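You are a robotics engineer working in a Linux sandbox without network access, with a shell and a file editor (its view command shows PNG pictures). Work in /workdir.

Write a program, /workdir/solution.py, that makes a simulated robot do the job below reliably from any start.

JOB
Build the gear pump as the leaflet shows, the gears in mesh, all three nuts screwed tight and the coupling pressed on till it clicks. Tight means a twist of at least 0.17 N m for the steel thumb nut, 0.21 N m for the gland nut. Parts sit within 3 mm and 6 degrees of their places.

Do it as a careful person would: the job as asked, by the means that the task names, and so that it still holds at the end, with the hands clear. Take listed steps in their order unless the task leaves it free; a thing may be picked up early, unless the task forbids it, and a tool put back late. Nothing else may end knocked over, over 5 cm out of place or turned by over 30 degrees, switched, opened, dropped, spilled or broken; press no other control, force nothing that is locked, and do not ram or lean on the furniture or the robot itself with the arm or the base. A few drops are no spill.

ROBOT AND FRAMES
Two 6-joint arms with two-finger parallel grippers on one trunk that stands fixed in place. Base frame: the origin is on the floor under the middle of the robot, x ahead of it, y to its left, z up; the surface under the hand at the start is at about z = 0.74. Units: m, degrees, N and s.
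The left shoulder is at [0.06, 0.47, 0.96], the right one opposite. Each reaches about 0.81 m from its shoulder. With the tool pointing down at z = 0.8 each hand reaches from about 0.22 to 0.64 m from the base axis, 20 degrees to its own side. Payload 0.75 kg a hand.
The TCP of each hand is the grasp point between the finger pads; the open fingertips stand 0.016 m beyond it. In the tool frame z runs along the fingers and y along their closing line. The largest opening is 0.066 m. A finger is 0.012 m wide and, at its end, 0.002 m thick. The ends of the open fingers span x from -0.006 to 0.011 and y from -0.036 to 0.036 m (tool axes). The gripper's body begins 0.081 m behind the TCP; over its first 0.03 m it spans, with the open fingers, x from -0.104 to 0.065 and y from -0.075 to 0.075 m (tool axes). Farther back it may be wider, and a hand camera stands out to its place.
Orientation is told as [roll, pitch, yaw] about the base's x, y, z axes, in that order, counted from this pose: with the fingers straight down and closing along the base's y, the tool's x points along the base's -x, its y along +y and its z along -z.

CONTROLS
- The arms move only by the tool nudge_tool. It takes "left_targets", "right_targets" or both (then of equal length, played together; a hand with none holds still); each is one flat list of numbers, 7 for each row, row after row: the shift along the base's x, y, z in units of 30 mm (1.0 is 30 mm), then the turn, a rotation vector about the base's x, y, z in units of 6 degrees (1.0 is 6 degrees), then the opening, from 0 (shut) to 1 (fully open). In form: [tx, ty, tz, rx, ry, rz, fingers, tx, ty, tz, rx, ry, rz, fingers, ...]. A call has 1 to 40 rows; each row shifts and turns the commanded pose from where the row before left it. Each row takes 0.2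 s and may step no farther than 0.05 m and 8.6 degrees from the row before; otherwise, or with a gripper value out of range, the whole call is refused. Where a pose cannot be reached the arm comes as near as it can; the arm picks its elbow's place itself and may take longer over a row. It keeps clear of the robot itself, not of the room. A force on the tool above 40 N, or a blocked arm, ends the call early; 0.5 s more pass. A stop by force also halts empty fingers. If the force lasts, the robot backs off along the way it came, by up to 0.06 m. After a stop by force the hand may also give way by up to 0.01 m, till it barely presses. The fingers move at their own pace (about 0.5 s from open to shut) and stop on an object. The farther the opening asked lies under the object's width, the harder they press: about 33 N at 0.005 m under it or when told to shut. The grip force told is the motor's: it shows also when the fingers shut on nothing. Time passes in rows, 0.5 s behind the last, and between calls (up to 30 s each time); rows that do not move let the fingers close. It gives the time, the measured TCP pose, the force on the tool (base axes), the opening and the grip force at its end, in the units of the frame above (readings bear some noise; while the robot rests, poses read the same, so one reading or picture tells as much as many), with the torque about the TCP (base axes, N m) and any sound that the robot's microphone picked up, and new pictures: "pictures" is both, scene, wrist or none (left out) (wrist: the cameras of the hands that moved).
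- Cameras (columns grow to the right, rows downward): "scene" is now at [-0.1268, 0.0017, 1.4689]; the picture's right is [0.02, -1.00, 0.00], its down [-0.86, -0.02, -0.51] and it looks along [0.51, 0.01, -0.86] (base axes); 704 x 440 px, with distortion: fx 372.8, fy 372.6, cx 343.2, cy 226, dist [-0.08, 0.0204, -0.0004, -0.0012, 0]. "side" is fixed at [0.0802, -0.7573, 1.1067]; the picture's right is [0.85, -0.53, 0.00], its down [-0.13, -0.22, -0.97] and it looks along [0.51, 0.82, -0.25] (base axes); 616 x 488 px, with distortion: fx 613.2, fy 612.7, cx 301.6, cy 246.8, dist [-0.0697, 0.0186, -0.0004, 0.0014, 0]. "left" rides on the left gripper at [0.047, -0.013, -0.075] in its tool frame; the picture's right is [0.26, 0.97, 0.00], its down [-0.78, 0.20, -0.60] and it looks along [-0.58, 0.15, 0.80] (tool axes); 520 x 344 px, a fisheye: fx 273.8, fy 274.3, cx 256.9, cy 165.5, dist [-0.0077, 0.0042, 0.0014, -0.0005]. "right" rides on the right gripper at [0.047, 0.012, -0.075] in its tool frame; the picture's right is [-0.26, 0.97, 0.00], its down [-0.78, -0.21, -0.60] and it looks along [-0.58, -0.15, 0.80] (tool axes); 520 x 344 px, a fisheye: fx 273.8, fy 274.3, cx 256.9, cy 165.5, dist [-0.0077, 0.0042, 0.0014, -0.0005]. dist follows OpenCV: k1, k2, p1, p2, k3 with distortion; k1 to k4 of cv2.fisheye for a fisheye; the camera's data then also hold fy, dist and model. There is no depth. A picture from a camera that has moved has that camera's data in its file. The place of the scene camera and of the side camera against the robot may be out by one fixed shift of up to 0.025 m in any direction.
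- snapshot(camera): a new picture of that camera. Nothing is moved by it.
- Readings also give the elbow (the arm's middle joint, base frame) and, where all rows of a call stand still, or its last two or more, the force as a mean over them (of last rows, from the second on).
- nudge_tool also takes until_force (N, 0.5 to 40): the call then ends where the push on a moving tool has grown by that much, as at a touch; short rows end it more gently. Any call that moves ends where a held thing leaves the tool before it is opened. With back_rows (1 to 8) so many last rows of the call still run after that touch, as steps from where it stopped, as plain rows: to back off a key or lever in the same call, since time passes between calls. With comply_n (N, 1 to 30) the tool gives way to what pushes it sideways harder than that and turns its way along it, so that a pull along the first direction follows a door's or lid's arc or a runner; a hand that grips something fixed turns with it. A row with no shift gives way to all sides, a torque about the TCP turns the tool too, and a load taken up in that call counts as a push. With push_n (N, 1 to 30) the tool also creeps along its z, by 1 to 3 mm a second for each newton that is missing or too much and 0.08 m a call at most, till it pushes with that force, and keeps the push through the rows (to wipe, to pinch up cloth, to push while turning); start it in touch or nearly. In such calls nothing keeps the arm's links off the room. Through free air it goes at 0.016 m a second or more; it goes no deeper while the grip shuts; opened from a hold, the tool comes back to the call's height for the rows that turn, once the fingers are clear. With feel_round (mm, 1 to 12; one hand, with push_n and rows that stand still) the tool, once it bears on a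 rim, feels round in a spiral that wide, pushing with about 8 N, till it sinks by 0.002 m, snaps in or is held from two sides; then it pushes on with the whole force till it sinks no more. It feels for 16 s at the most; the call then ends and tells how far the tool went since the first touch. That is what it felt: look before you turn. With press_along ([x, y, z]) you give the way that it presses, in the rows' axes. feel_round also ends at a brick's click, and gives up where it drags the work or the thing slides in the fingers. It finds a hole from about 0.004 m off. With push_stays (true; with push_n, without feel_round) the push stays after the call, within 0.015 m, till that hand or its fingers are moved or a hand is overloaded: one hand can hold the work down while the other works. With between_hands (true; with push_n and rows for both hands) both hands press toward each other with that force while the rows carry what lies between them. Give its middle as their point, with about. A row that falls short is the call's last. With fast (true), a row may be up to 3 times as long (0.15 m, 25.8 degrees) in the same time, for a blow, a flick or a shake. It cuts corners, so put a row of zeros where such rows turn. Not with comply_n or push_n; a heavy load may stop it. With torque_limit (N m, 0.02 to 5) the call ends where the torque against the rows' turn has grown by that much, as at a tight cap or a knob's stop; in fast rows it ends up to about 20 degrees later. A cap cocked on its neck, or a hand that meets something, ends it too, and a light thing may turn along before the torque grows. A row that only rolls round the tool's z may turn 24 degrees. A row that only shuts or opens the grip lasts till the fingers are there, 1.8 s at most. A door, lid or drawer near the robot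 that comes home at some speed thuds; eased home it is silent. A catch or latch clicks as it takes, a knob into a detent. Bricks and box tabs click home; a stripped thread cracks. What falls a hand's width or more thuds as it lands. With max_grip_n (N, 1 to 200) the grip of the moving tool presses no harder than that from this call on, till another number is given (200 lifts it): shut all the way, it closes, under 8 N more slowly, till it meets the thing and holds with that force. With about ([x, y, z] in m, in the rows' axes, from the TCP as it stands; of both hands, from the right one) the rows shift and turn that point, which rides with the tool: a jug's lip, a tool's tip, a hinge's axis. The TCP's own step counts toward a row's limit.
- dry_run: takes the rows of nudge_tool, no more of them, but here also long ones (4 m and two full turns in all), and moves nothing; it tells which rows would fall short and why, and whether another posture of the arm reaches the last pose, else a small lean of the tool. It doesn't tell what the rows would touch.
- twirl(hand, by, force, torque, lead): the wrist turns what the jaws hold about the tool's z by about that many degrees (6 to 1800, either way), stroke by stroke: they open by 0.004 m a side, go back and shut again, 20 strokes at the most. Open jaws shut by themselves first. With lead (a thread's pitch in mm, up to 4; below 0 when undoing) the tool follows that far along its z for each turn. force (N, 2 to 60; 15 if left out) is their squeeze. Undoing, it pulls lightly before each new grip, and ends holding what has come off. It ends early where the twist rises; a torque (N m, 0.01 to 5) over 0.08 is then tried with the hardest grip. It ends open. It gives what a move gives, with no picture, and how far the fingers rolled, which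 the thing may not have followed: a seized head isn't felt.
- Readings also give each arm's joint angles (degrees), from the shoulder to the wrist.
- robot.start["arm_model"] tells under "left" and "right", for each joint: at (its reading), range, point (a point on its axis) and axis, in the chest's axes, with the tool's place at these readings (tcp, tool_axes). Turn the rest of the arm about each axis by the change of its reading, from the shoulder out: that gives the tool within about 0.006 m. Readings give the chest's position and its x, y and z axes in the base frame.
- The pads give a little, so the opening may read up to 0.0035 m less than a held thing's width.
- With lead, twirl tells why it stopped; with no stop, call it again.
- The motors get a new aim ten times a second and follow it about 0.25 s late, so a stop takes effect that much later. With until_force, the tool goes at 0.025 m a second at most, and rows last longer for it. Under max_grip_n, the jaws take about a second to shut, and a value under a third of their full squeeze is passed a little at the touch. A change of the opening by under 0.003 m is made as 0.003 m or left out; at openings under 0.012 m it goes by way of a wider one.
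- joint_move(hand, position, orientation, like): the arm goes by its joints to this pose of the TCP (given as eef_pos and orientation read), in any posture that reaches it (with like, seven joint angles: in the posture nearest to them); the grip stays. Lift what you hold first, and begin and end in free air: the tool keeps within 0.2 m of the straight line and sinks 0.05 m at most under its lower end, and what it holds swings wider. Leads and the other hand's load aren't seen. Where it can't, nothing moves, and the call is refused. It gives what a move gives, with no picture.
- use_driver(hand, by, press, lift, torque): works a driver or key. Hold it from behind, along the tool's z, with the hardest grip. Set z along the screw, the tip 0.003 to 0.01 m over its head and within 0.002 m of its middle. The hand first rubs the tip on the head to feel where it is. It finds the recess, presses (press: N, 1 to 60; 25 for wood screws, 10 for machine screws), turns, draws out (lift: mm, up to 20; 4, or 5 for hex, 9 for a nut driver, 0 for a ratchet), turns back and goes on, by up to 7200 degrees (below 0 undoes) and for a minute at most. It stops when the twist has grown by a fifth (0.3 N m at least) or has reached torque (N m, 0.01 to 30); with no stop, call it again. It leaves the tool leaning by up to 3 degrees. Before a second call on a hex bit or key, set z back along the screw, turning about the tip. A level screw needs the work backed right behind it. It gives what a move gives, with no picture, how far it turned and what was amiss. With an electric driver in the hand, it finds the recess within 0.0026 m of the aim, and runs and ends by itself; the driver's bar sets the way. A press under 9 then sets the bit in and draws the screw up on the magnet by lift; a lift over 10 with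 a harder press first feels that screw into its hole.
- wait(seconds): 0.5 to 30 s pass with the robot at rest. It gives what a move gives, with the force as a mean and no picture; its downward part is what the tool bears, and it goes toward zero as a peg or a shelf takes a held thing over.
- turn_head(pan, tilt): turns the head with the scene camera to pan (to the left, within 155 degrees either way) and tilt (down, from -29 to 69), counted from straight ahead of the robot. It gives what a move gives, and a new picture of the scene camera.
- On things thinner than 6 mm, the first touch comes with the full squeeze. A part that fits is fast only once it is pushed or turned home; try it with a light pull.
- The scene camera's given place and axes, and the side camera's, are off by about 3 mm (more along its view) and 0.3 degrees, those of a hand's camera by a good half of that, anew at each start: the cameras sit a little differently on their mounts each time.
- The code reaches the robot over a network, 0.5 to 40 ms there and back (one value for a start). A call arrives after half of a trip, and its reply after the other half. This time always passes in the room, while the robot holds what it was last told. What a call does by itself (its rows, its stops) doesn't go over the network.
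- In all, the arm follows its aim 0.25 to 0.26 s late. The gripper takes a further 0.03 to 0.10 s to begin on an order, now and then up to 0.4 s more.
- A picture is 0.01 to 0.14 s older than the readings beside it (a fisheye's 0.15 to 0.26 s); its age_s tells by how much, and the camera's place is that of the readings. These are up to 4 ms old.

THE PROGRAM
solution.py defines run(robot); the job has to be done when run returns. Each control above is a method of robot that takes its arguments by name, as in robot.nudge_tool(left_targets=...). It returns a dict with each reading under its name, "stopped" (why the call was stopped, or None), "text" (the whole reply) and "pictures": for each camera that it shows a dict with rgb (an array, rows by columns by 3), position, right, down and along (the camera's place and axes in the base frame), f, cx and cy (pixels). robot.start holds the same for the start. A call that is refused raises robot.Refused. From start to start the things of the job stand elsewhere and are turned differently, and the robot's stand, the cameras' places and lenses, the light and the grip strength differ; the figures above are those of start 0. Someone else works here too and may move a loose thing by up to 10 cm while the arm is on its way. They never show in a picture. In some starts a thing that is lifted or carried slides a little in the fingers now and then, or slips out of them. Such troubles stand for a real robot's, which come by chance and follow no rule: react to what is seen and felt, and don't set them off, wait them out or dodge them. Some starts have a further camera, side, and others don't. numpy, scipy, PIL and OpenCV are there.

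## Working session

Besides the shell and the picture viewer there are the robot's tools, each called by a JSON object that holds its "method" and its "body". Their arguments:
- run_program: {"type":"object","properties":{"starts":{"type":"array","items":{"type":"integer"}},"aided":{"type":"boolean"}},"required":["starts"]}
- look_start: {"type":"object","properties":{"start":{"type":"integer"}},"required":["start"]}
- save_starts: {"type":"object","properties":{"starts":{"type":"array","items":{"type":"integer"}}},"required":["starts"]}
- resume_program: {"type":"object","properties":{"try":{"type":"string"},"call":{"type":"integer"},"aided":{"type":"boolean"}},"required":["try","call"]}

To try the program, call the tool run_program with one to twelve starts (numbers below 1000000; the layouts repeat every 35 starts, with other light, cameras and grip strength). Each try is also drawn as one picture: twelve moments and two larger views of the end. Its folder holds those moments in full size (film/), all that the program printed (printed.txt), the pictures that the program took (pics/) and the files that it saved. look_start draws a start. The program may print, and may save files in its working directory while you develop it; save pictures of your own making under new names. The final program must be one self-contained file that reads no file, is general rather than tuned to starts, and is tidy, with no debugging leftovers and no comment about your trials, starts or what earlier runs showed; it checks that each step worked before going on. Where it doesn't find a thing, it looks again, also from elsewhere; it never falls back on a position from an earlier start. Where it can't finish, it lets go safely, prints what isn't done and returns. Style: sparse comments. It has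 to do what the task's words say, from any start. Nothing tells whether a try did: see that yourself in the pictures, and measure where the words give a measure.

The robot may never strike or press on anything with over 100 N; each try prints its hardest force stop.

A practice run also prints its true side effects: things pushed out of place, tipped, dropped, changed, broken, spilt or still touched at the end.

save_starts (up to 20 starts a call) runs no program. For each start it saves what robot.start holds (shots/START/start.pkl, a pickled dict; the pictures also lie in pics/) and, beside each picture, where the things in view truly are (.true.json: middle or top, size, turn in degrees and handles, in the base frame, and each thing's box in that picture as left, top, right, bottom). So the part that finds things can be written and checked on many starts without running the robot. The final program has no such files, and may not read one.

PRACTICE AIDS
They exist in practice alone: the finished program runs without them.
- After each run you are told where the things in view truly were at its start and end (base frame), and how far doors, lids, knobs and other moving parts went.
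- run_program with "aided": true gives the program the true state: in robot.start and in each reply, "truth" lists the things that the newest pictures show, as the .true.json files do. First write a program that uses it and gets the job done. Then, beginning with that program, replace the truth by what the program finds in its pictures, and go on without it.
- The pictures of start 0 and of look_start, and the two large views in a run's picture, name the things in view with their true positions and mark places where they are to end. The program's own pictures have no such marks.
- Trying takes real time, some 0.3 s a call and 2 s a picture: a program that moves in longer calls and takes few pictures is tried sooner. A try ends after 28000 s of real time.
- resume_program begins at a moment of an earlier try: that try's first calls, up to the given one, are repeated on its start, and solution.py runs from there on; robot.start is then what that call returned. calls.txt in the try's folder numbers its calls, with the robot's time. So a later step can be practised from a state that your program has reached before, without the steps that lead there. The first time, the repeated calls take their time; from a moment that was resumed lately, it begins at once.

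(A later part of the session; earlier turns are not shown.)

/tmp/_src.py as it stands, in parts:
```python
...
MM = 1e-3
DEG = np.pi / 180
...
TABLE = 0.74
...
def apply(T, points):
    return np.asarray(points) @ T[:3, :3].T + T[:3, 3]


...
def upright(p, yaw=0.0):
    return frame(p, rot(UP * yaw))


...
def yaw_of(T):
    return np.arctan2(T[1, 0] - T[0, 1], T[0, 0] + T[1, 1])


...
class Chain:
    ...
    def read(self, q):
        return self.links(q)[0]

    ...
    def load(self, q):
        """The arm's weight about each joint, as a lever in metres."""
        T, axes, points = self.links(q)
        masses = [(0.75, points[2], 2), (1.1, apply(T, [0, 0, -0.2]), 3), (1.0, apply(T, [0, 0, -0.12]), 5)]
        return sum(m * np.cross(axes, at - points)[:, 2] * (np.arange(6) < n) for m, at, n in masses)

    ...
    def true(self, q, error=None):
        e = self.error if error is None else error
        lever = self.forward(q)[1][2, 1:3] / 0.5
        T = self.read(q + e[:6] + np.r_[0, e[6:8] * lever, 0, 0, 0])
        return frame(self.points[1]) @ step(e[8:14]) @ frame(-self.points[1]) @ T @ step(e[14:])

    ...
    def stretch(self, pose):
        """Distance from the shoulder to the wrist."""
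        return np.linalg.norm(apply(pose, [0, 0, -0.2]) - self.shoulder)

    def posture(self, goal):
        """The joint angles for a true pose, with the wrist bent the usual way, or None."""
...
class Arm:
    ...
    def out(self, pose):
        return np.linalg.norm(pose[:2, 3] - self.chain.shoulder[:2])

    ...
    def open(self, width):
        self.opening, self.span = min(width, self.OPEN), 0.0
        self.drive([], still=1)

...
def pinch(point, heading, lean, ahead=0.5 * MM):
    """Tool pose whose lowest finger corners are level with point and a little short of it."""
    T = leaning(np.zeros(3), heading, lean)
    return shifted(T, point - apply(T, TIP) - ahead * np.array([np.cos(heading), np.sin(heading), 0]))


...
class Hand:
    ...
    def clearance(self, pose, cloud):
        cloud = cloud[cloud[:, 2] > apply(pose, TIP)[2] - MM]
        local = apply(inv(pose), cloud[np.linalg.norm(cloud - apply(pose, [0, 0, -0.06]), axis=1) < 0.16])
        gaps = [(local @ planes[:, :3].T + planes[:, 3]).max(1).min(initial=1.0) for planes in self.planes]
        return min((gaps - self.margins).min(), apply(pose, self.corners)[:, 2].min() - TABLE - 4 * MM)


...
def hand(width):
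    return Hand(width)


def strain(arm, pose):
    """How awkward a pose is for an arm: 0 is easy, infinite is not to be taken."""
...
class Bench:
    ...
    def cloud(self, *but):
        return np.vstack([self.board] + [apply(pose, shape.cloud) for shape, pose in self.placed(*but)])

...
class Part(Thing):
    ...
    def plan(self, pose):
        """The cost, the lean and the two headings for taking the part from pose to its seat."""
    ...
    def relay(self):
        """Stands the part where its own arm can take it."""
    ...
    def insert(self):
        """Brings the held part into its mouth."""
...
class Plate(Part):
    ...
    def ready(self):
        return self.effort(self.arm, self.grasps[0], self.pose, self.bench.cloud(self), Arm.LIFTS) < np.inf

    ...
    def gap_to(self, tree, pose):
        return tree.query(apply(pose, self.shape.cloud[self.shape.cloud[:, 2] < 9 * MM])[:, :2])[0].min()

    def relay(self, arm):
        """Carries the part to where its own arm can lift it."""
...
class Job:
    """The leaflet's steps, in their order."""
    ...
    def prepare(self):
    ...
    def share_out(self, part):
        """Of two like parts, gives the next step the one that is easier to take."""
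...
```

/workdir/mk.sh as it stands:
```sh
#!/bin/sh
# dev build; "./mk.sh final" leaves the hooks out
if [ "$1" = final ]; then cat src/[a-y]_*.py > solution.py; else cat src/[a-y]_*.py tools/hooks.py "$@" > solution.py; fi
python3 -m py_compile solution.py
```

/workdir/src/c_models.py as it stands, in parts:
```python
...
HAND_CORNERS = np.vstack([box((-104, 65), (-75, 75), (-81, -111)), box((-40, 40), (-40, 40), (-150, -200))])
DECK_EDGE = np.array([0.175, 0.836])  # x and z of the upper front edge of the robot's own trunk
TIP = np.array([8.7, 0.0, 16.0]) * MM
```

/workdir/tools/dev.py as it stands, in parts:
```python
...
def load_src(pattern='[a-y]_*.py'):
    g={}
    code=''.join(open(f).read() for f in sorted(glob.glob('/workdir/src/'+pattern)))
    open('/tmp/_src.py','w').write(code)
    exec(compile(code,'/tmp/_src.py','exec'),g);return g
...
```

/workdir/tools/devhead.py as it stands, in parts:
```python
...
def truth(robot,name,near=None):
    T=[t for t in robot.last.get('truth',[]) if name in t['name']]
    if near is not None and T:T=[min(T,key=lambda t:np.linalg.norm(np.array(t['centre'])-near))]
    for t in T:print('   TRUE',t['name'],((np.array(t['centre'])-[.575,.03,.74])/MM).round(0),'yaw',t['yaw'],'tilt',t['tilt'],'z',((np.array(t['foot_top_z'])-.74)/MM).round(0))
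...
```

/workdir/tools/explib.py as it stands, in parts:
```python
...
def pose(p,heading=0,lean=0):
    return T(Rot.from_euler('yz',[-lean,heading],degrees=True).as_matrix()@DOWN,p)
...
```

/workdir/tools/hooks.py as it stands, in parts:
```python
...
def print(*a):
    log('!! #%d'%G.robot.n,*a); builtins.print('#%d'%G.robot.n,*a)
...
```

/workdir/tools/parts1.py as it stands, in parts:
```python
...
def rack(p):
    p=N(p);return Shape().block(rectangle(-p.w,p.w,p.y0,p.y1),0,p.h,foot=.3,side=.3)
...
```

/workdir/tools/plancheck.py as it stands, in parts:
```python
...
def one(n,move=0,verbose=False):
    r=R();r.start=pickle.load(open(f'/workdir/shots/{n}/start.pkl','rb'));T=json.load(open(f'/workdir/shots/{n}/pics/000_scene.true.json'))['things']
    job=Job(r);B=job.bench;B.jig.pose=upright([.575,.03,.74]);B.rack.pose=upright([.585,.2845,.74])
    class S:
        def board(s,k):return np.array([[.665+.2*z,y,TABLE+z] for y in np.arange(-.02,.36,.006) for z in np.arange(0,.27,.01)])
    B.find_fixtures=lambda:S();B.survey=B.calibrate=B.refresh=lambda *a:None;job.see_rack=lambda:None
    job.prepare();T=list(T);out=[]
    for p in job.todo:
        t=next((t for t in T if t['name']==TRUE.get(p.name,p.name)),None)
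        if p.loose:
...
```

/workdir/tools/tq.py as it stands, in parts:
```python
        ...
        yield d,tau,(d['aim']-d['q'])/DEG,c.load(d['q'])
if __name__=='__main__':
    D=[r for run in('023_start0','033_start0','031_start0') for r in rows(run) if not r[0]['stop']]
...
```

```bash
cd /workdir && sed -i 's/DECK_EDGE = np.array(\[0.175, 0.836\])/DECK_EDGE = np.array([0.188, 0.835])/' src/c_models.py && grep -n DECK_EDGE src/* && ./mk.sh && (time python3 tools/mock2.py 2>&1 | tail -8) ; cat tools/mock2.py
```

```text
src/c_models.py:106:DECK_EDGE = np.array([0.188, 0.835])  # x and z of the upper front edge of the robot's own trunk
src/f_plan.py:48:    room = ((apply(pose, HAND_CORNERS) - arm.chain.shift)[:, ::2] - DECK_EDGE).max(1).min() / MM
#886 stopped: the thumb nut isn't tight
#889 not done: thumb nut, seal, gland nut, coupling
"""kinematic stand-in with all fits stubbed as good, only to catch crashes"""
import sys,os,pickle,json,numpy as np
src=open('/workdir/tools/mock.py').read()
src=src[:src.index("m=Mock()")].replace("g=runpy.run_path('/workdir/solution.py')","g={'__name__':'sol'};exec(compile(open('/workdir/solution.py').read(),'/workdir/solution.py','exec'),g)")
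src=src.replace('s.w[h]=max(r[6]*.066,float(os.environ.get("W",.007)))','s.w[h]=max(r[6]*.066,getattr(g["G"].job.bench,h).span)')
exec(src)
for f in('log.txt','views.pkl','drive.pkl'):
    if os.path.exists(f):os.remove(f)
real=g['_fit']
def fake(view,guess,cov,things,*a,**k):
    if not view.fisheye:return real(view,guess,cov,things,*a,**k)
    return g['Fit'](guess,np.linalg.inv(g['spread'](.3,.3,.3,.1,.1,.1)),.8,100)
g['_fit']=fake
m=Mock()
def survey(s,sight,parts):
    T=list(st['truth'])
    for p in parts:
        t=next(t for t in T if t['name']==g['TRUE'].get(p.name,p.name));T.remove(t)
        if p.pose is None:p.pose=g['shifted'](g['upright']([*t['centre'][:2],.74],np.radians(t['yaw']+90)),s.jig.pose[:3,3]-[.575,.03,.74])
g['Bench'].survey=survey
g['Survey'].board=lambda s,k:np.array([[.70+.2*z,y,.74+z] for y in np.arange(-.02,.36,.006) for z in np.arange(0,.27,.01)])
g['G'].pics=False
_n=m.nudge_tool
def n(**k):
    r=_n(**k)
    if g['G'].job.bench.left.push>14:r['text']='heard: snap'
    for h in('left','right'):r[h+'_moment']=[0,0,.5 if len(g['G'].job.todo or [])and isinstance(g['G'].job.todo[0],g['Nut']) and m.t%400>250 else .05]
    return r
m.nudge_tool=n
g['run'](m)
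real	0m30.722s
user	0m29.176s
sys	0m0.626s
```

```bash
cd /workdir && (export OMP_NUM_THREADS=1; (PL=1 timeout 550 python3 tools/plancheck.py $(seq 0 17) > /tmp/pc_a.txt 2>&1 &) ; PL=1 timeout 550 python3 tools/plancheck.py $(seq 18 34) > /tmp/pc_b.txt 2>&1; sleep 20); cat /tmp/pc_a.txt /tmp/pc_b.txt | sed 's/bush | bush | dowel | dowel | //; s/| drive | idler //; s/| thumb | thumb.*//'
```

```text
0 gear  g90,32 to 404,30,0 | cover g45,42 drag113,0 g90,35 to 360,0,20 
1 gear  g90,32 to 404,30,0 | cover g45,35 drag101,0 g112,35 to 360,0,20 
2 gear  g90,32 to 375,89,-20 | cover g45,35 drag113,0 g112,35 to 344,0,20 
3 gear  g90,32 to 420,60,-20 | cover g55,42 drag155,0 g90,35 to 360,44,20 
4 gear  g90,32 to 404,75,-20 | cover g55,35 drag77,0 g90,35 to 360,15,20 
5 gear  g90,32 to 420,75,-20 | cover g45,42 drag119,0 g90,35 to 360,0,20 
6 gear  g90,45 to 435,60,0 | cover g45,35 drag101,0 g90,35 to 375,44,20 
7 gear  g90,32 to 420,75,-20 | cover g45,42 drag143,0 g112,35 to 360,15,20 
8 gear  g90,32 to 404,30,0 | cover g45,35 drag89,0 g90,35 to 360,0,20 
9 gear  g90,32 to 375,15,0 | cover g70,42 drag155,26 g112,35 to 360,15,20 
10 gear  g90,32 to 375,15,0 | cover g55,48 drag161,0 g112,35 to 360,15,20 
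11 gear  g90,32 to 420,75,-20 | cover g45,42 drag161,27 g90,35 to 375,15,20 
12 gear  g90,32 to 420,60,-20 | cover g70,42 drag131,0 g112,35 to 360,0,20 
13 gear  g90,32 to 420,75,-20 | cover g45,42 drag119,0 g70,35 to 420,44,20 
14 gear  g90,32 to 375,15,0 | cover g90,42 drag125,0 g112,35 to 360,15,20 
15 gear  g90,32 drag23,0 g90,32 to 435,75,-20 | cover g90,35 drag149,0 g112,35 to 344,0,20 
16 gear  g90,32 to 390,30,0 | cover g90,42 drag119,0 g112,35 to 360,0,20 
17 gear  g90,32 to 375,15,0 | cover g70,42 drag119,0 g112,35 to 360,15,20 
18 gear  g90,32 drag29,0 g90,32 to 420,75,-20 | cover g70,42 drag179,30 g112,35 to 360,0,20 
19 gear  g90,32 to 420,75,-20 | cover g55,35 drag107,0 g112,35 to 360,15,20 
20 gear  g90,45 to 435,60,0 | cover g45,48 drag143,0 g90,35 to 390,44,20 
21 gear  g90,32 to 404,30,0 | cover g45,35 drag119,0 g112,35 to 360,15,20 
22 gear  g90,32 drag41,0 g90,32 to 420,75,-20 | cover g45,42 drag143,0 g112,35 to 360,15,20 
23 gear  g90,32 drag23,0 g90,32 to 420,60,-20 | cover g45,35 drag101,0 g90,35 to 360,30,20 
24 gear  g90,32 to 404,30,0 | cover g90,35 drag107,0 g112,35 to 360,30,20 
25 gear  g90,32 to 404,30,0 | cover g90,35 drag59,0 g90,35 to 375,30,20 
26 gear  g90,32 to 375,104,-20 | cover g70,35 drag95,0 g70,35 to 420,44,20 
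27 gear  g90,32 to 420,75,-20 | cover g45,35 drag173,0 g112,35 to 344,30,20 
28 gear  g90,32 drag23,0 g90,32 to 420,75,-20 | cover g55,35 drag101,0 g112,35 to 360,0,20 
29 gear  g90,32 to 404,30,0 | cover g55,35 drag77,0 g90,35 to 360,15,20 
30 gear  g90,32 to 420,60,-20 | cover g45,42 drag149,0 g112,35 to 360,30,20 
31 gear  g90,32 to 420,75,-20 | cover g45,42 drag155,0 g90,35 to 375,30,20 
32 gear  g90,32 to 420,60,-20 | cover g45,42 drag137,0 g112,35 to 360,30,20 
33 gear  g90,32 to 375,15,0 | cover g70,48 drag185,31 g90,35 to 360,0,20 
34 gear  g90,32 to 420,75,-20 | cover g70,42 drag179,30 g112,35 to 360,15,20 
```

```bash
cd /workdir && grep -h "isn't where\|too near\|holds nothing\|caught" runs/04[56]_*/printed.txt | sort | uniq -c | sort -rn | head -30; ls runs/046_start5; cat runs/046_start5/printed.txt | tail -30; python3 - <<'E'
import json
T=json.load(open('/workdir/shots/9/pics/000_scene.true.json'))
print(T.keys())
for t in T['things']:print(t['name'],t['centre'],t.get('yaw'),t.get('size'))
E
```

```text
      2 #452 cover: the cover isn't where it was
      2 #441 cover: the cover isn't where it was
      2 #430 cover: the cover isn't where it was
      2 #419 cover: the cover isn't where it was
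      2 #408 cover: the cover isn't where it was
      2 #397 cover: the cover isn't where it was
      2 #386 cover: the cover isn't where it was
      1 #862 thumb nut: the left hand holds nothing
      1 #83 bush: the bush isn't where it was
      1 #78 bush: the bush isn't where it was
      1 #47 bush: the bush isn't where it was
      1 #463 cover: the cover isn't where it was
      1 #391 cover: the cover isn't where it was
      1 #386 cover: the right hand holds nothing
      1 #351 cover: the cover isn't where it was
      1 #193 gear case: the gear case isn't where it was
      1 #1086 gland nut: the gland nut isn't where it was
calls.txt
dbg
drive.pkl
film
film.png
log.txt
pics
printed.txt
solution.py
states
truth.pkl
views.pkl
#143 bush: the bush doesn't go on
#1318 the pump is built
dict_keys(['time_s', 'things'])
dowel pin [0.585, 0.25, 0.76] -90.0 [0.008, 0.008, 0.037]
dowel pin [0.585, 0.202, 0.76] -90.0 [0.008, 0.008, 0.037]
carbon bush [0.383, 0.06, 0.747] -71.0 [0.016, 0.015, 0.014]
carbon bush [0.497, 0.18, 0.747] -57.0 [0.016, 0.015, 0.014]
gear case [0.51, -0.162, 0.748] -99.0 [0.134, 0.056, 0.016]
drive gear [0.585, 0.364, 0.785] -79.0 [0.03, 0.028, 0.082]
idler gear [0.585, 0.304, 0.766] -79.0 [0.03, 0.028, 0.044]
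pump cover [0.659, -0.118, 0.752] -117.0 [0.134, 0.056, 0.024]
shaft seal [0.54, 0.246, 0.747] -86.0 [0.015, 0.014, 0.014]
steel thumb nut [0.403, -0.087, 0.75] -111.0 [0.022, 0.022, 0.02]
steel thumb nut [0.354, -0.116, 0.75] -119.0 [0.022, 0.022, 0.02]
gland nut [0.397, -0.288, 0.75] -64.0 [0.03, 0.03, 0.02]
shaft coupling [0.379, 0.324, 0.752] -74.0 [0.025, 0.025, 0.024]
```

```bash
cd /workdir && cat > tools/moves.py <<'E'
"""moves of standing parts between two truth records while not held"""
import sys,pickle,glob,numpy as np
for d in sorted(sum([glob.glob(f'/workdir/runs/{r}_start*') for r in sys.argv[1:]],[])):
    try:f=open(d+'/truth.pkl','rb')
    except OSError:continue
    R=[]
    while 1:
        try:R.append(pickle.load(f))
        except EOFError:break
    log=open(d+'/log.txt').read().split('\n')
    shuts=[int(l.split('#')[1].split()[0]) for l in log if l.startswith('  shut #')]
    known=[]
    for n,T in R:
        for t in T:
            if t['name'] in('dowel pin','drive gear','idler gear') or 'foot_top_z' not in t or t['foot_top_z'][0]>.743:continue
            c=np.array(t['centre'][:2]);same=[k for k in known if k['name']==t['name']]
            k=min(same,key=lambda k:np.linalg.norm(k['c']-c),default=None)
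            if k is not None and np.linalg.norm(k['c']-c)<.01:k.update(c=c,n=n,yaw=t['yaw']);continue
            if len(same)<(2 if t['name'] in('carbon bush','steel thumb nut') else 1):known.append(dict(name=t['name'],c=c,n=n,yaw=t['yaw']));continue
            k=min(same,key=lambda k:k['n'])
            takes=[l for l in log if l.startswith('  take #')]
            mine=any(k['n']-4<=s<=n and s-k['n']<4 for s in shuts)
            if not mine:print(d[-12:],t['name'],k['n'],n,k['c'],'->',c,'d',((c-k['c'])*1000).round(),round(np.linalg.norm(c-k['c'])*1000),'yaw',k['yaw'],t['yaw'],'tilt',t['tilt'])
            k.update(c=c,n=n,yaw=t['yaw'])
E
python3 tools/moves.py 045 046
```

```text
s/045_start2 carbon bush 43 47 [0.459 0.083] -> [0.367 0.106] d [-92.  23.] 95 yaw -53.0 -49.0 tilt 0
s/045_start6 gear case 189 193 [ 0.506 -0.133] -> [ 0.571 -0.171] d [ 65. -38.] 75 yaw -101.0 -106.0 tilt 0
s/046_start0 carbon bush 73 139 [0.416 0.087] -> [0.477 0.049] d [ 61. -38.] 72 yaw -119.0 -125.0 tilt 0
/046_start11 pump cover 387 391 [0.372 0.009] -> [ 0.438 -0.015] d [ 66. -24.] 70 yaw -70.0 -72.0 tilt 0
/046_start16 pump cover 382 386 [ 0.353 -0.002] -> [ 0.257 -0.022] d [-96. -20.] 98 yaw -70.0 -61.0 tilt 0
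s/046_start7 pump cover 347 351 [ 0.531 -0.202] -> [ 0.481 -0.239] d [-50. -37.] 62 yaw -82.0 -80.0 tilt 0
```

```bash
cd /workdir && cat > tools/movecheck.py <<'E'
"""can a part still be fetched after it was moved by 55..100 mm?  usage: movecheck.py KIND reps N..."""
import sys;sys.path.insert(0,'/workdir/tools')
import os,dev,time,json,pickle,copy
g=dev.load_src();globals().update({k:v for k,v in g.items() if not k.startswith('__')})
np.set_printoptions(precision=3,suppress=True,linewidth=220)
TRUE={'bush':'carbon bush','cover':'pump cover','thumb nut':'steel thumb nut','seal':'shaft seal','coupling':'shaft coupling'}
class R:
    Refused=KeyError
def setup(n):
    r=R();r.start=pickle.load(open(f'/workdir/shots/{n}/start.pkl','rb'));T=json.load(open(f'/workdir/shots/{n}/pics/000_scene.true.json'))['things']
    job=Job(r);B=job.bench;B.jig.pose=upright([.575,.03,.74]);B.rack.pose=upright([.585,.2845,.74])
    class S:
        def board(s,k):return np.array([[.665+.2*z,y,TABLE+z] for y in np.arange(-.02,.36,.006) for z in np.arange(0,.27,.01)])
    B.find_fixtures=lambda:S();B.survey=B.calibrate=B.refresh=lambda *a:None;job.see_rack=lambda:None
    job.prepare();T=list(T)
    for p in job.todo:
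        t=next((t for t in T if t['name']==TRUE.get(p.name,p.name)),None)
        if p.loose:T.remove(t);p.pose=upright([*t['centre'][:2],.74],(t['yaw']+90)*DEG)
    return job
def move(p,rng,gap=.008):
    tree=cKDTree(p.bench.cloud(p)[:,:2])
    for _ in range(200):
        a=rng.uniform(0,2*np.pi);P=upright(p.pose[:3,3]+rng.uniform(.055,.1)*np.array([np.cos(a),np.sin(a),0]),yaw_of(p.pose)+rng.uniform(-9,9)*DEG)
        if tree.query(apply(P,p.shape.cloud)[:,:2])[0].min()>gap and cKDTree(apply(P,p.shape.cloud)[:,:2]).query(tree.data)[0].min()>gap:break
    p.pose=P
def where(p):return '(%d,%d,%d)'%(*p.pose[:2,3]/MM,round(yaw_of(p.pose)/DEG))
def fetch(p,L,steps=5):
    B=p.bench
    if isinstance(p,Plate):
        last=[]
        def tb(a,g):L.append('%s%d,%d'%(a.side[0],*g[1:]));p.held=np.eye(4)
        def fo(ps,**k):last[:]=ps[-1:]
        def lv():p.pose=last[0];p.held=None;L.append('drag'+where(p))
        def pd(g):p.pose=g;p.held=None;L.append('to'+where(p))
        p.take_by,p.lift,p.leave,p.put_down=tb,lambda:None,lv,pd
        for A in(B.left,B.right):A.follow,A.carry=fo,lambda *a:None
        for _ in range(steps):
            if not p.ready():p.relay(min(B.left,B.right,key=lambda a:a.out(p.pose)))
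        return p.ready()
    if p.plan(p.pose)[0]==np.inf and steps:
        def take(arm,h,lean):p.carrier=arm
        def put(g):p.pose=g;L.append(p.carrier.side[0]+' to'+where(p))
        p.facing=lambda pt,h,l:upright(pt)
        p.take,p.lift,p.put_down=take,lambda:None,put;p.relay()
    return p.plan(p.pose)[0]<np.inf
def one(n,kind,reps):
    job=setup(n);rng=np.random.default_rng(n)
    while job.todo:
        p=job.todo[0]
        if p.loose and(kind==p.name or kind=='small' and not isinstance(p,Plate)):
            if kind=='small':job.share_out(p)
            P0=p.pose
            for k in range(reps):
                p.pose=P0;L=[];t0=time.time()
                try:
                    fetch(p,[],(0,0,1,0,5,0)[k%6]);L.append(where(p));move(p,rng);L.append('=>'+where(p))
                    ok='ok' if fetch(p,L) else 'FAIL not ready'
                except Trouble as e:ok='FAIL %s'%e
                print(n,p.name,' '.join(L),ok,'[%.0fs]'%(time.time()-t0),flush=True)
        p.pose=p.seat;p.loose=False;job.todo.pop(0)
if __name__=='__main__':
    for n in sys.argv[3:]:one(int(n),sys.argv[1],int(sys.argv[2]))
E
export OMP_NUM_THREADS=1
(timeout 500 python3 tools/movecheck.py 'gear case' 5 $(seq 0 34) > /tmp/mc_case.txt 2>&1 &); timeout 500 python3 tools/movecheck.py cover 5 $(seq 0 34) > /tmp/mc_cover.txt 2>&1; sleep 5; for f in /tmp/mc_case.txt /tmp/mc_cover.txt; do wc -l $f; grep -c FAIL $f; grep FAIL $f | head -50; done
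```

```text
175 /tmp/mc_case.txt
7
0 gear case (494,-177,-3) =>(585,-167,4) FAIL there's no way to draw the gear case nearer [0s]
2 gear case (513,-190,-4) =>(581,-145,0) FAIL there's no way to draw the gear case nearer [0s]
5 gear case (420,75,-20) =>(460,14,-20) FAIL there's no way to draw the gear case nearer [2s]
20 gear case (435,60,0) =>(410,-18,-1) FAIL there's no way to draw the gear case nearer [1s]
28 gear case (508,-128,-3) =>(564,-204,2) r90,32 drag(559,-206,2) FAIL there's no way to draw the gear case nearer [0s]
28 gear case (488,-142,-3) =>(568,-200,-10) r90,32 drag(564,-211,-8) FAIL there's no way to draw the gear case nearer [0s]
34 gear case (503,-152,-3) =>(435,-140,-5) FAIL there's no room for the gear case [2s]
175 /tmp/mc_cover.txt
32
0 cover (658,-192,13) =>(749,-182,20) FAIL there's no way to draw the cover nearer [0s]
0 cover (658,-192,13) =>(742,-228,4) FAIL there's no way to draw the cover nearer [0s]
1 cover (642,-192,5) =>(729,-176,6) FAIL there's no way to draw the cover nearer [0s]
2 cover (650,-183,4) =>(718,-138,8) FAIL there's no way to draw the cover nearer [0s]
3 cover (664,-125,-4) =>(729,-143,-1) FAIL there's no way to draw the cover nearer [0s]
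3 cover (664,-125,-4) =>(731,-136,-7) FAIL there's no way to draw the cover nearer [0s]
5 cover (652,-167,10) =>(736,-167,5) FAIL there's no way to draw the cover nearer [0s]
6 cover (649,-206,12) =>(690,-166,18) FAIL there's no way to draw the cover nearer [0s]
7 cover (657,-132,8) =>(748,-128,13) FAIL there's no way to draw the cover nearer [0s]
9 cover (659,-117,-27) =>(751,-114,-18) FAIL there's no way to draw the cover nearer [0s]
10 cover (674,-137,-7) =>(735,-154,-1) FAIL there's no way to draw the cover nearer [0s]
11 cover (686,-140,-12) =>(739,-84,-10) FAIL there's no way to draw the cover nearer [0s]
11 cover (686,-140,-12) =>(746,-128,-4) FAIL there's no way to draw the cover nearer [0s]
12 cover (643,-144,-16) =>(734,-175,-9) FAIL there's no way to draw the cover nearer [0s]
13 cover (650,-168,20) =>(711,-238,26) FAIL there's no way to draw the cover nearer [0s]
13 cover (650,-168,20) =>(714,-131,26) FAIL there's no way to draw the cover nearer [0s]
15 cover (628,-171,-37) =>(705,-148,-43) FAIL there's no way to draw the cover nearer [0s]
16 cover (636,-159,-31) =>(720,-166,-37) FAIL there's no way to draw the cover nearer [0s]
17 cover (646,-173,-12) =>(732,-123,-6) FAIL there's no way to draw the cover nearer [0s]
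18 cover (655,-89,-28) =>(734,-141,-20) FAIL there's no way to draw the cover nearer [0s]
19 cover (614,-134,2) =>(678,-108,6) FAIL there's no way to draw the cover nearer [0s]
21 cover (627,-140,-36) =>(697,-95,-27) FAIL there's no way to draw the cover nearer [0s]
23 cover (620,-142,23) =>(683,-87,29) FAIL there's no way to draw the cover nearer [0s]
23 cover (620,-142,23) =>(689,-113,19) FAIL there's no way to draw the cover nearer [0s]
27 cover (651,-185,-29) =>(628,-250,-36) r90,35 drag(599,-302,-15) FAIL there's no way to draw the cover nearer [4s]
29 cover (614,-192,12) =>(707,-202,14) FAIL there's no way to draw the cover nearer [0s]
31 cover (687,-189,0) =>(735,-222,3) FAIL there's no way to draw the cover nearer [0s]
31 cover (687,-189,0) =>(603,-174,-8) r70,35 drag(597,-191,-2) FAIL there's no way to draw the cover nearer [1s]
32 cover (635,-126,-41) =>(718,-143,-35) FAIL there's no way to draw the cover nearer [0s]
33 cover (668,-102,-21) =>(734,-133,-26) FAIL there's no way to draw the cover nearer [0s]
34 cover (663,-105,-34) =>(757,-102,-39) FAIL there's no way to draw the cover nearer [0s]
34 cover (663,-105,-34) =>(756,-126,-31) FAIL there's no way to draw the cover nearer [0s]
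```

```bash
cd /workdir && python3 tools/steps.py 046; cat tools/steps.py; for d in runs/046_start*; do echo $d $(grep -v "isn't where" $d/printed.txt | tr '\n' ';' | cut -c1-300); done; sed -n 1,251p src/b_vision.py | head -5
```

```text
0 bush s0|bush t3 r2 s0 !2|dowel r2 s6|dowel s5|gear  t2 p2 s7|drive s4|idler s2|cover t3 p2 s11|thumb s2 k42|thumb s2 k26|seal s8|gland t2 s3 k18|coupl s3 !1
5 bush s0|bush t2 r7 s0 !1|dowel r2 s1|dowel s1|gear  t2 p2 s20|drive s2|idler s2|cover t3 p4 s13|thumb s2 k38|thumb s4 k39|seal s8|gland t2 s5 k17|coupl s4 !1
7 bush s0|bush s0|dowel s2|dowel s2|gear  t2 s6|drive s2|idler s3|cover t4 p2 s19 !1|thumb s1 k30|thumb s2 k26|seal s6|gland t2 s4 k18|coupl s4 !1
8 bush s0|bush s0|dowel r2 s5|dowel s1|gear  t2 s7|drive s3|idler s4|cover t3 p2 s10|thumb s2 k46|thumb s2 k24|seal s7|gland s4 k16|coupl s1 !1
9 bush s0|bush s0|dowel s2|dowel s4|gear  t3 s10|drive s3|idler s3|cover s0 !10
10 bush s0|bush s0|dowel s3|dowel s2|gear  t2 p2 s8|drive s5|idler s4|cover t3 p5 s9|thumb s1 k31|thumb s1 k26|seal s10|gland s5 k18|coupl s1 !1
11 bush s0|bush s0|dowel r2 s2|dowel s1|gear  t2 s6|drive s4|idler s3|cover t6 p5 s8 !1|thumb s1 k36|thumb s1 k27|seal s6|gland s5 k16|coupl s2 !1
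12 bush s0|bush s0|dowel s1|dowel s1|gear  t2 p2 s6|drive s4|idler s5|cover t3 p2 s11|thumb s1 k31|thumb s2 k27|seal s8|gland s4 k17|coupl s1 !1
13 bush s4|bush t2 s0 !1|dowel s3|dowel s2|gear  t2 s8|drive s2|idler r2 s4|cover t3 p4 s8|thumb s1 k33|thumb s1 k26|seal s7|gland t2 s6 k19|coupl s1 !1
14 bush s0|bush r2 s0|dowel r4 s1|dowel s2|gear  t2 s8|drive s4|idler s3|cover t3 p4 s17|thumb r3 s3 k33|thumb s1 k45|seal s7|gland t3 s3 k17 !1|coupl s4 !1
15 bush s0|bush s0|dowel s2|dowel s5|gear  t3 s11|drive s3|idler s4|cover t3 p4 s10|thumb s2 k37|thumb s1 k46|seal s11|gland t2 s4 k17|coupl s2 !1
16 bush s0|bush s0|dowel s3|dowel s1|gear  t2 s8|drive s3|idler s3|cover t10 s0 !10
"""per step: calls, rakes, pecks, stuck strides"""
import sys,re,glob
for d in sorted(glob.glob(f'/workdir/runs/{sys.argv[1]}_start*'),key=lambda d:int(d.split('start')[1])):
    L=open(d+'/log.txt').read().split('STEP ');out=[]
    for s in L[1:]:
        name=s.split(' #')[0][:5];n=[int(x) for x in re.findall(r'#(\d+)',s)]
        r=len(re.findall(r'line/rake',s));p=len(re.findall(r'peck/',s));se=len(re.findall(r'settle/',s));st=len(re.findall('stroke t',s));t=len(re.findall('  take #',s));e=len(re.findall('!!',s))
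        out.append(name+(' t%d'%t if t>1 else '')+(' r%d'%r if r>1 else '')+(' p%d'%p if p else '')+' s%d'%se+(' k%d'%st if st else '')+(' !%d'%e if e else ''))
    print(d.split('_')[-1][5:],'|'.join(out))
runs/046_start0 #134 bush: the bush doesn't go on;#1242 the pump is built;
runs/046_start10 #1088 the pump is built;
runs/046_start11 #1154 the pump is built;
runs/046_start12 #1070 the pump is built;
runs/046_start13 #1146 the pump is built;
runs/046_start14 #1286 the pump is built;
runs/046_start15 #1256 the pump is built;
runs/046_start16 #463 stopped: the cover couldn't be put on;#466 not done: cover, thumb nut, thumb nut, seal, gland nut, coupling;
runs/046_start5 #143 bush: the bush doesn't go on;#1318 the pump is built;
runs/046_start7 #1113 the pump is built;
runs/046_start8 #1141 the pump is built;
runs/046_start9 #358 cover: there's no way to draw the cover nearer;#365 cover: there's no way to draw the cover nearer;#372 cover: there's no way to draw the cover nearer;#379 cover: there's no way to draw the cover nearer;#386 cover: there's no way to draw the cover nearer;#393 cover: there's no way to draw the c

# ---------------------------------------------------------------- pictures

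class View:
    """One picture with its lens model."""
```

```bash
cd /workdir && cat > /tmp/t5.py <<'E'
import sys;sys.path.insert(0,'/workdir/tools')
from movecheck import *
for n,name,(x,y,a) in [(0,'gear case',(585,-167,4)),(2,'gear case',(581,-145,0)),(5,'gear case',(460,14,-20)),(20,'gear case',(410,-18,-1)),(28,'gear case',(559,-206,2)),(34,'gear case',(435,-140,-5)),(6,'cover',(690,-166,18)),(19,'cover',(678,-108,6)),(23,'cover',(683,-87,29)),(27,'cover',(599,-302,-15)),(31,'cover',(597,-191,-2))]:
    job=setup(n)
    while job.todo[0].name!=name:p=job.todo.pop(0);p.pose=p.seat;p.loose=False
    p=job.todo[0];B=job.bench;p.pose=upright([x*MM,y*MM,.74],a*DEG);cloud=B.cloud(p)
    print(n,name,where(p),'near:',[(getattr(t,'name','fix'),where(t),round(p.gap_to(cKDTree(apply(t.pose,t.shape.cloud)[:,:2]),p.pose)/MM)) for t in B.things if t is not p and t.loose and np.linalg.norm(t.pose[:3,3]-p.pose[:3,3])<.15])
    arm=min(B.left,B.right,key=lambda a:a.out(p.pose))
    for handle,turn,lean in p.grasps:
        tool=pinch(apply(p.pose,np.array([*handle,p.grip])*MM),yaw_of(p.pose)+turn*DEG,lean*DEG);q=arm.chain.posture(tool)
        if arm.chain.stretch(tool)<.61 and q is not None: print('   ',arm.side,turn,lean,'out %.3f'%arm.out(tool),(q/DEG).round(),'%.1f'%strain(arm,tool),'gap %.1f'%(hand((p.width+10)*MM).clearance(tool,cloud)/MM))
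E
python3 /tmp/t5.py 2>&1 | head -150
```

```text
0 gear case (585,-167,4) near: [('cover', '(658,-192,13)', 11)]
    right 90 32 out 0.606 [ 20.  62.  52.  35.  62. -90.] 0.5 gap 0.1
    right 90 38 out 0.605 [ 18.  62.  54.  43.  61. -96.] 0.4 gap -0.3
    right 90 45 out 0.604 [  16.   63.   56.   51.   62. -103.] 0.5 gap -0.5
2 gear case (581,-145,0) near: [('cover', '(650,-183,4)', 11)]
    right 90 32 out 0.613 [ 23.  61.  53.  35.  58. -85.] 0.4 gap 1.6
    right 90 38 out 0.612 [ 21.  61.  57.  44.  56. -92.] 0.3 gap 0.5
    right 90 45 out 0.611 [  19.   61.   59.   53.   56. -101.] 0.4 gap 0.4
5 gear case (460,14,-20) near: [('thumb nut', '(460,-81,-8)', 24), ('thumb nut', '(333,-65,16)', 88)]
    left -90 47 out 0.596 [  33.   61.   61.   55.   60. -107.] 0.4 gap -2.1
    left -90 32 out 0.606 [ 39.  60.  54.  36.  59. -88.] 0.4 gap 2.3
    left -90 38 out 0.605 [ 37.  61.  57.  44.  58. -95.] 0.3 gap -0.3
    left -90 45 out 0.604 [  35.   61.   59.   53.   59. -103.] 0.4 gap -5.9
20 gear case (410,-18,-1) near: [('thumb nut', '(360,-13,-34)', 11), ('gland nut', '(372,-157,-22)', 65)]
    right 90 32 out 0.570 [ 45.  47.  83.  42.  33. -77.] 0.2 gap -1.0
    right 90 38 out 0.569 [ 43.  46.  87.  58.  32. -93.] 0.5 gap -0.5
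    right 90 45 out 0.567 [  41.   47.   91.   76.   33. -112.] 0.8 gap 0.2
28 gear case (559,-206,2) near: [('cover', '(639,-211,1)', 23), ('gland nut', '(515,-249,16)', 7)]
    right 90 32 out 0.564 [ 17.  53.  70.  39.  55. -97.] 0.2 gap 7.1
    right 90 38 out 0.563 [  15.   53.   72.   47.   55. -105.] 0.3 gap 3.9
    right 90 45 out 0.562 [  13.   55.   73.   55.   57. -113.] 0.4 gap 0.1
34 gear case (435,-140,-5) near: [('thumb nut', '(382,-140,-33)', 14), ('thumb nut', '(449,-50,37)', 13), ('gland nut', '(493,-267,4)', 68)]
    right 90 32 out 0.498 [ 31.  38. 101.  54.  32. -98.] 0.4 gap -0.6
    right 90 38 out 0.497 [  29.   39.  104.   68.   33. -114.] 0.6 gap -0.4
    right 90 45 out 0.495 [  27.   40.  106.   82.   37. -129.] 0.8 gap 0.0
    right -90 32 out 0.501 [ 49.  66.  43. -18.  97. 146.] 1.2 gap 1.7
    right -90 38 out 0.502 [ 50.  74.  29. -22. 108. 144.] inf gap 2.2
6 cover (690,-166,18) near: []
    right 45 42 out 0.697 [ 19.  73.  31.  38.  50. -62.] inf gap 33.9
    right 45 48 out 0.696 [ 18.  70.  40.  50.  44. -75.] inf gap 24.1
19 cover (678,-108,6) near: []
    right 45 42 out 0.717 [ 27.  72.  33.  26.  38. -40.] inf gap 33.9
    right 45 48 out 0.715 [ 26.  68.  44.  41.  29. -54.] inf gap 24.1
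    right 55 48 out 0.716 [ 24.  73.  33.  44.  41. -63.] inf gap 24.1
23 cover (683,-87,29) near: []
27 cover (599,-302,-15) near: [('thumb nut', '(560,-256,-19)', 12), ('gland nut', '(544,-320,-8)', 6)]
    right -48 40 out 0.571 [ 32.  62.  52. -42.  75. 109.] 0.6 gap 17.5
    right 45 35 out 0.569 [ 15.  42.  93.  37.  14. -48.] inf gap 12.7
    right 45 42 out 0.567 [  15.   41.   98.   93.   10. -104.] inf gap 12.1
    right 45 48 out 0.565 [  14.   42.  102.  132.   16. -144.] inf gap 11.7
    right 55 35 out 0.569 [ 13.  43.  91.  47.  21. -68.] 1.6 gap 17.1
    right 55 42 out 0.567 [  12.   42.   96.   80.   19. -101.] 2.6 gap 16.9
    right 55 48 out 0.565 [  11.   43.  100.  106.   22. -127.] 2.5 gap 15.8
    right 70 35 out 0.569 [ 10.  45.  85.  49.  33. -83.] 0.3 gap 21.1
    right 70 42 out 0.568 [   8.   45.   90.   67.   32. -102.] 0.6 gap 19.2
    right 70 48 out 0.566 [   7.   46.   92.   82.   34. -117.] 0.8 gap 15.0
    right 90 35 out 0.570 [  7.  51.  74.  44.  50. -95.] 0.2 gap 14.8
    right 90 42 out 0.569 [   5.   51.   77.   55.   50. -105.] 0.4 gap 12.0
    right 90 48 out 0.568 [   3.   52.   78.   63.   52. -114.] 0.5 gap 9.6
    right 112 35 out 0.571 [   7.   59.   56.   38.   70. -105.] 0.3 gap 18.4
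    right 112 42 out 0.570 [   4.   61.   55.   44.   72. -110.] 0.4 gap 17.7
    right 112 48 out 0.570 [   3.   64.   54.   50.   75. -114.] 0.5 gap 17.2
    right -45 35 out 0.571 [ 30.  59.  56. -38.  70. 105.] 0.3 gap 21.2
    right -45 42 out 0.570 [ 32.  61.  55. -45.  72. 110.] 0.4 gap 17.0
    right -45 48 out 0.570 [ 34.  63.  54. -50.  75. 113.] 0.5 gap 13.1
    right -55 35 out 0.571 [ 30.  65.  44. -35.  80. 109.] 1.2 gap 18.3
    right -55 42 out 0.571 [ 32.  68.  41. -41.  84. 112.] inf gap 14.5
    right -55 48 out 0.571 [ 34.  72.  37. -46.  87. 113.] inf gap 11.0
31 cover (597,-191,-2) near: [('thumb nut', '(551,-206,-3)', 6)]
    right -48 40 out 0.611 [ 41.  75.  27. -40.  82.  98.] inf gap 2.2
    right 45 35 out 0.609 [ 25.  48.  80.  29.  21. -43.] 1.4 gap 23.2
    right 45 42 out 0.607 [ 24.  47.  86.  62.  14. -76.] inf gap 18.7
    right 45 48 out 0.605 [  24.   47.   90.  103.   15. -117.] inf gap 14.5
    right 55 35 out 0.609 [ 23.  49.  77.  38.  28. -60.] 0.5 gap 21.3
    right 55 42 out 0.607 [ 22.  48.  83.  62.  23. -84.] 1.4 gap 17.1
    right 55 48 out 0.605 [  21.   48.   87.   86.   23. -109.] 1.8 gap 13.2
    right 70 35 out 0.609 [ 20.  52.  70.  41.  40. -76.] 0.2 gap 16.6
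    right 70 42 out 0.608 [ 19.  52.  75.  57.  37. -91.] 0.4 gap 13.0
    right 70 48 out 0.606 [  17.   52.   78.   70.   38. -105.] 0.6 gap 9.7
    right 90 35 out 0.610 [ 18.  60.  55.  39.  58. -89.] 0.3 gap 10.4
    right 90 42 out 0.609 [ 16.  60.  58.  49.  58. -98.] 0.3 gap 8.5
    right 90 48 out 0.608 [  14.   61.   60.   57.   59. -105.] 0.4 gap 6.7
    right 112 35 out 0.611 [ 17.  81.  12.  35.  89. -94.] inf gap 17.2
    right -45 35 out 0.611 [ 39.  70.  34. -36.  76.  95.] inf gap 9.0
    right -45 42 out 0.610 [ 42.  71.  34. -43.  77. 100.] inf gap 1.0
    right -45 48 out 0.610 [ 43.  73.  33. -49.  79. 103.] inf gap -1.0
```

```bash
cd /workdir && export OMP_NUM_THREADS=1; cat > /tmp/t6.py <<'E'
import sys;sys.path.insert(0,'/workdir/tools')
import movecheck as mc, state, numpy as np
for path,pose in (('runs/046_start9/states/*cover*',None),('runs/046_start16/states/*cover*',(.257,-.022,29))):
    g,job=state.load(path);p=job.todo[0];B=job.bench
    mc.Plate=g['Plate']
    if pose:p.pose=g['upright']([pose[0]+B.jig.pose[0,3]-.575,pose[1]+B.jig.pose[1,3]-.03,.74],np.radians(pose[2]))
    L=[mc.where(p)]
    try:print(mc.fetch(p,L),L)
    except g['Trouble'] as e:print('FAIL',e,L)
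E
python3 /tmp/t6.py; (nohup python3 tools/movecheck.py small 3 $(seq 0 34) > /tmp/mc_small.txt 2>&1 &) ; echo "G.stop='gear case'" > /tmp/stop.py; ./mk.sh /tmp/stop.py
```

```text
True ['(644,-116,-27)', 'r70,48', 'drag(520,-263,-27)', 'r90,35', 'to(344,30,20)']
True ['(251,-31,29)', 'r112,35', 'to(344,-15,21)']
```

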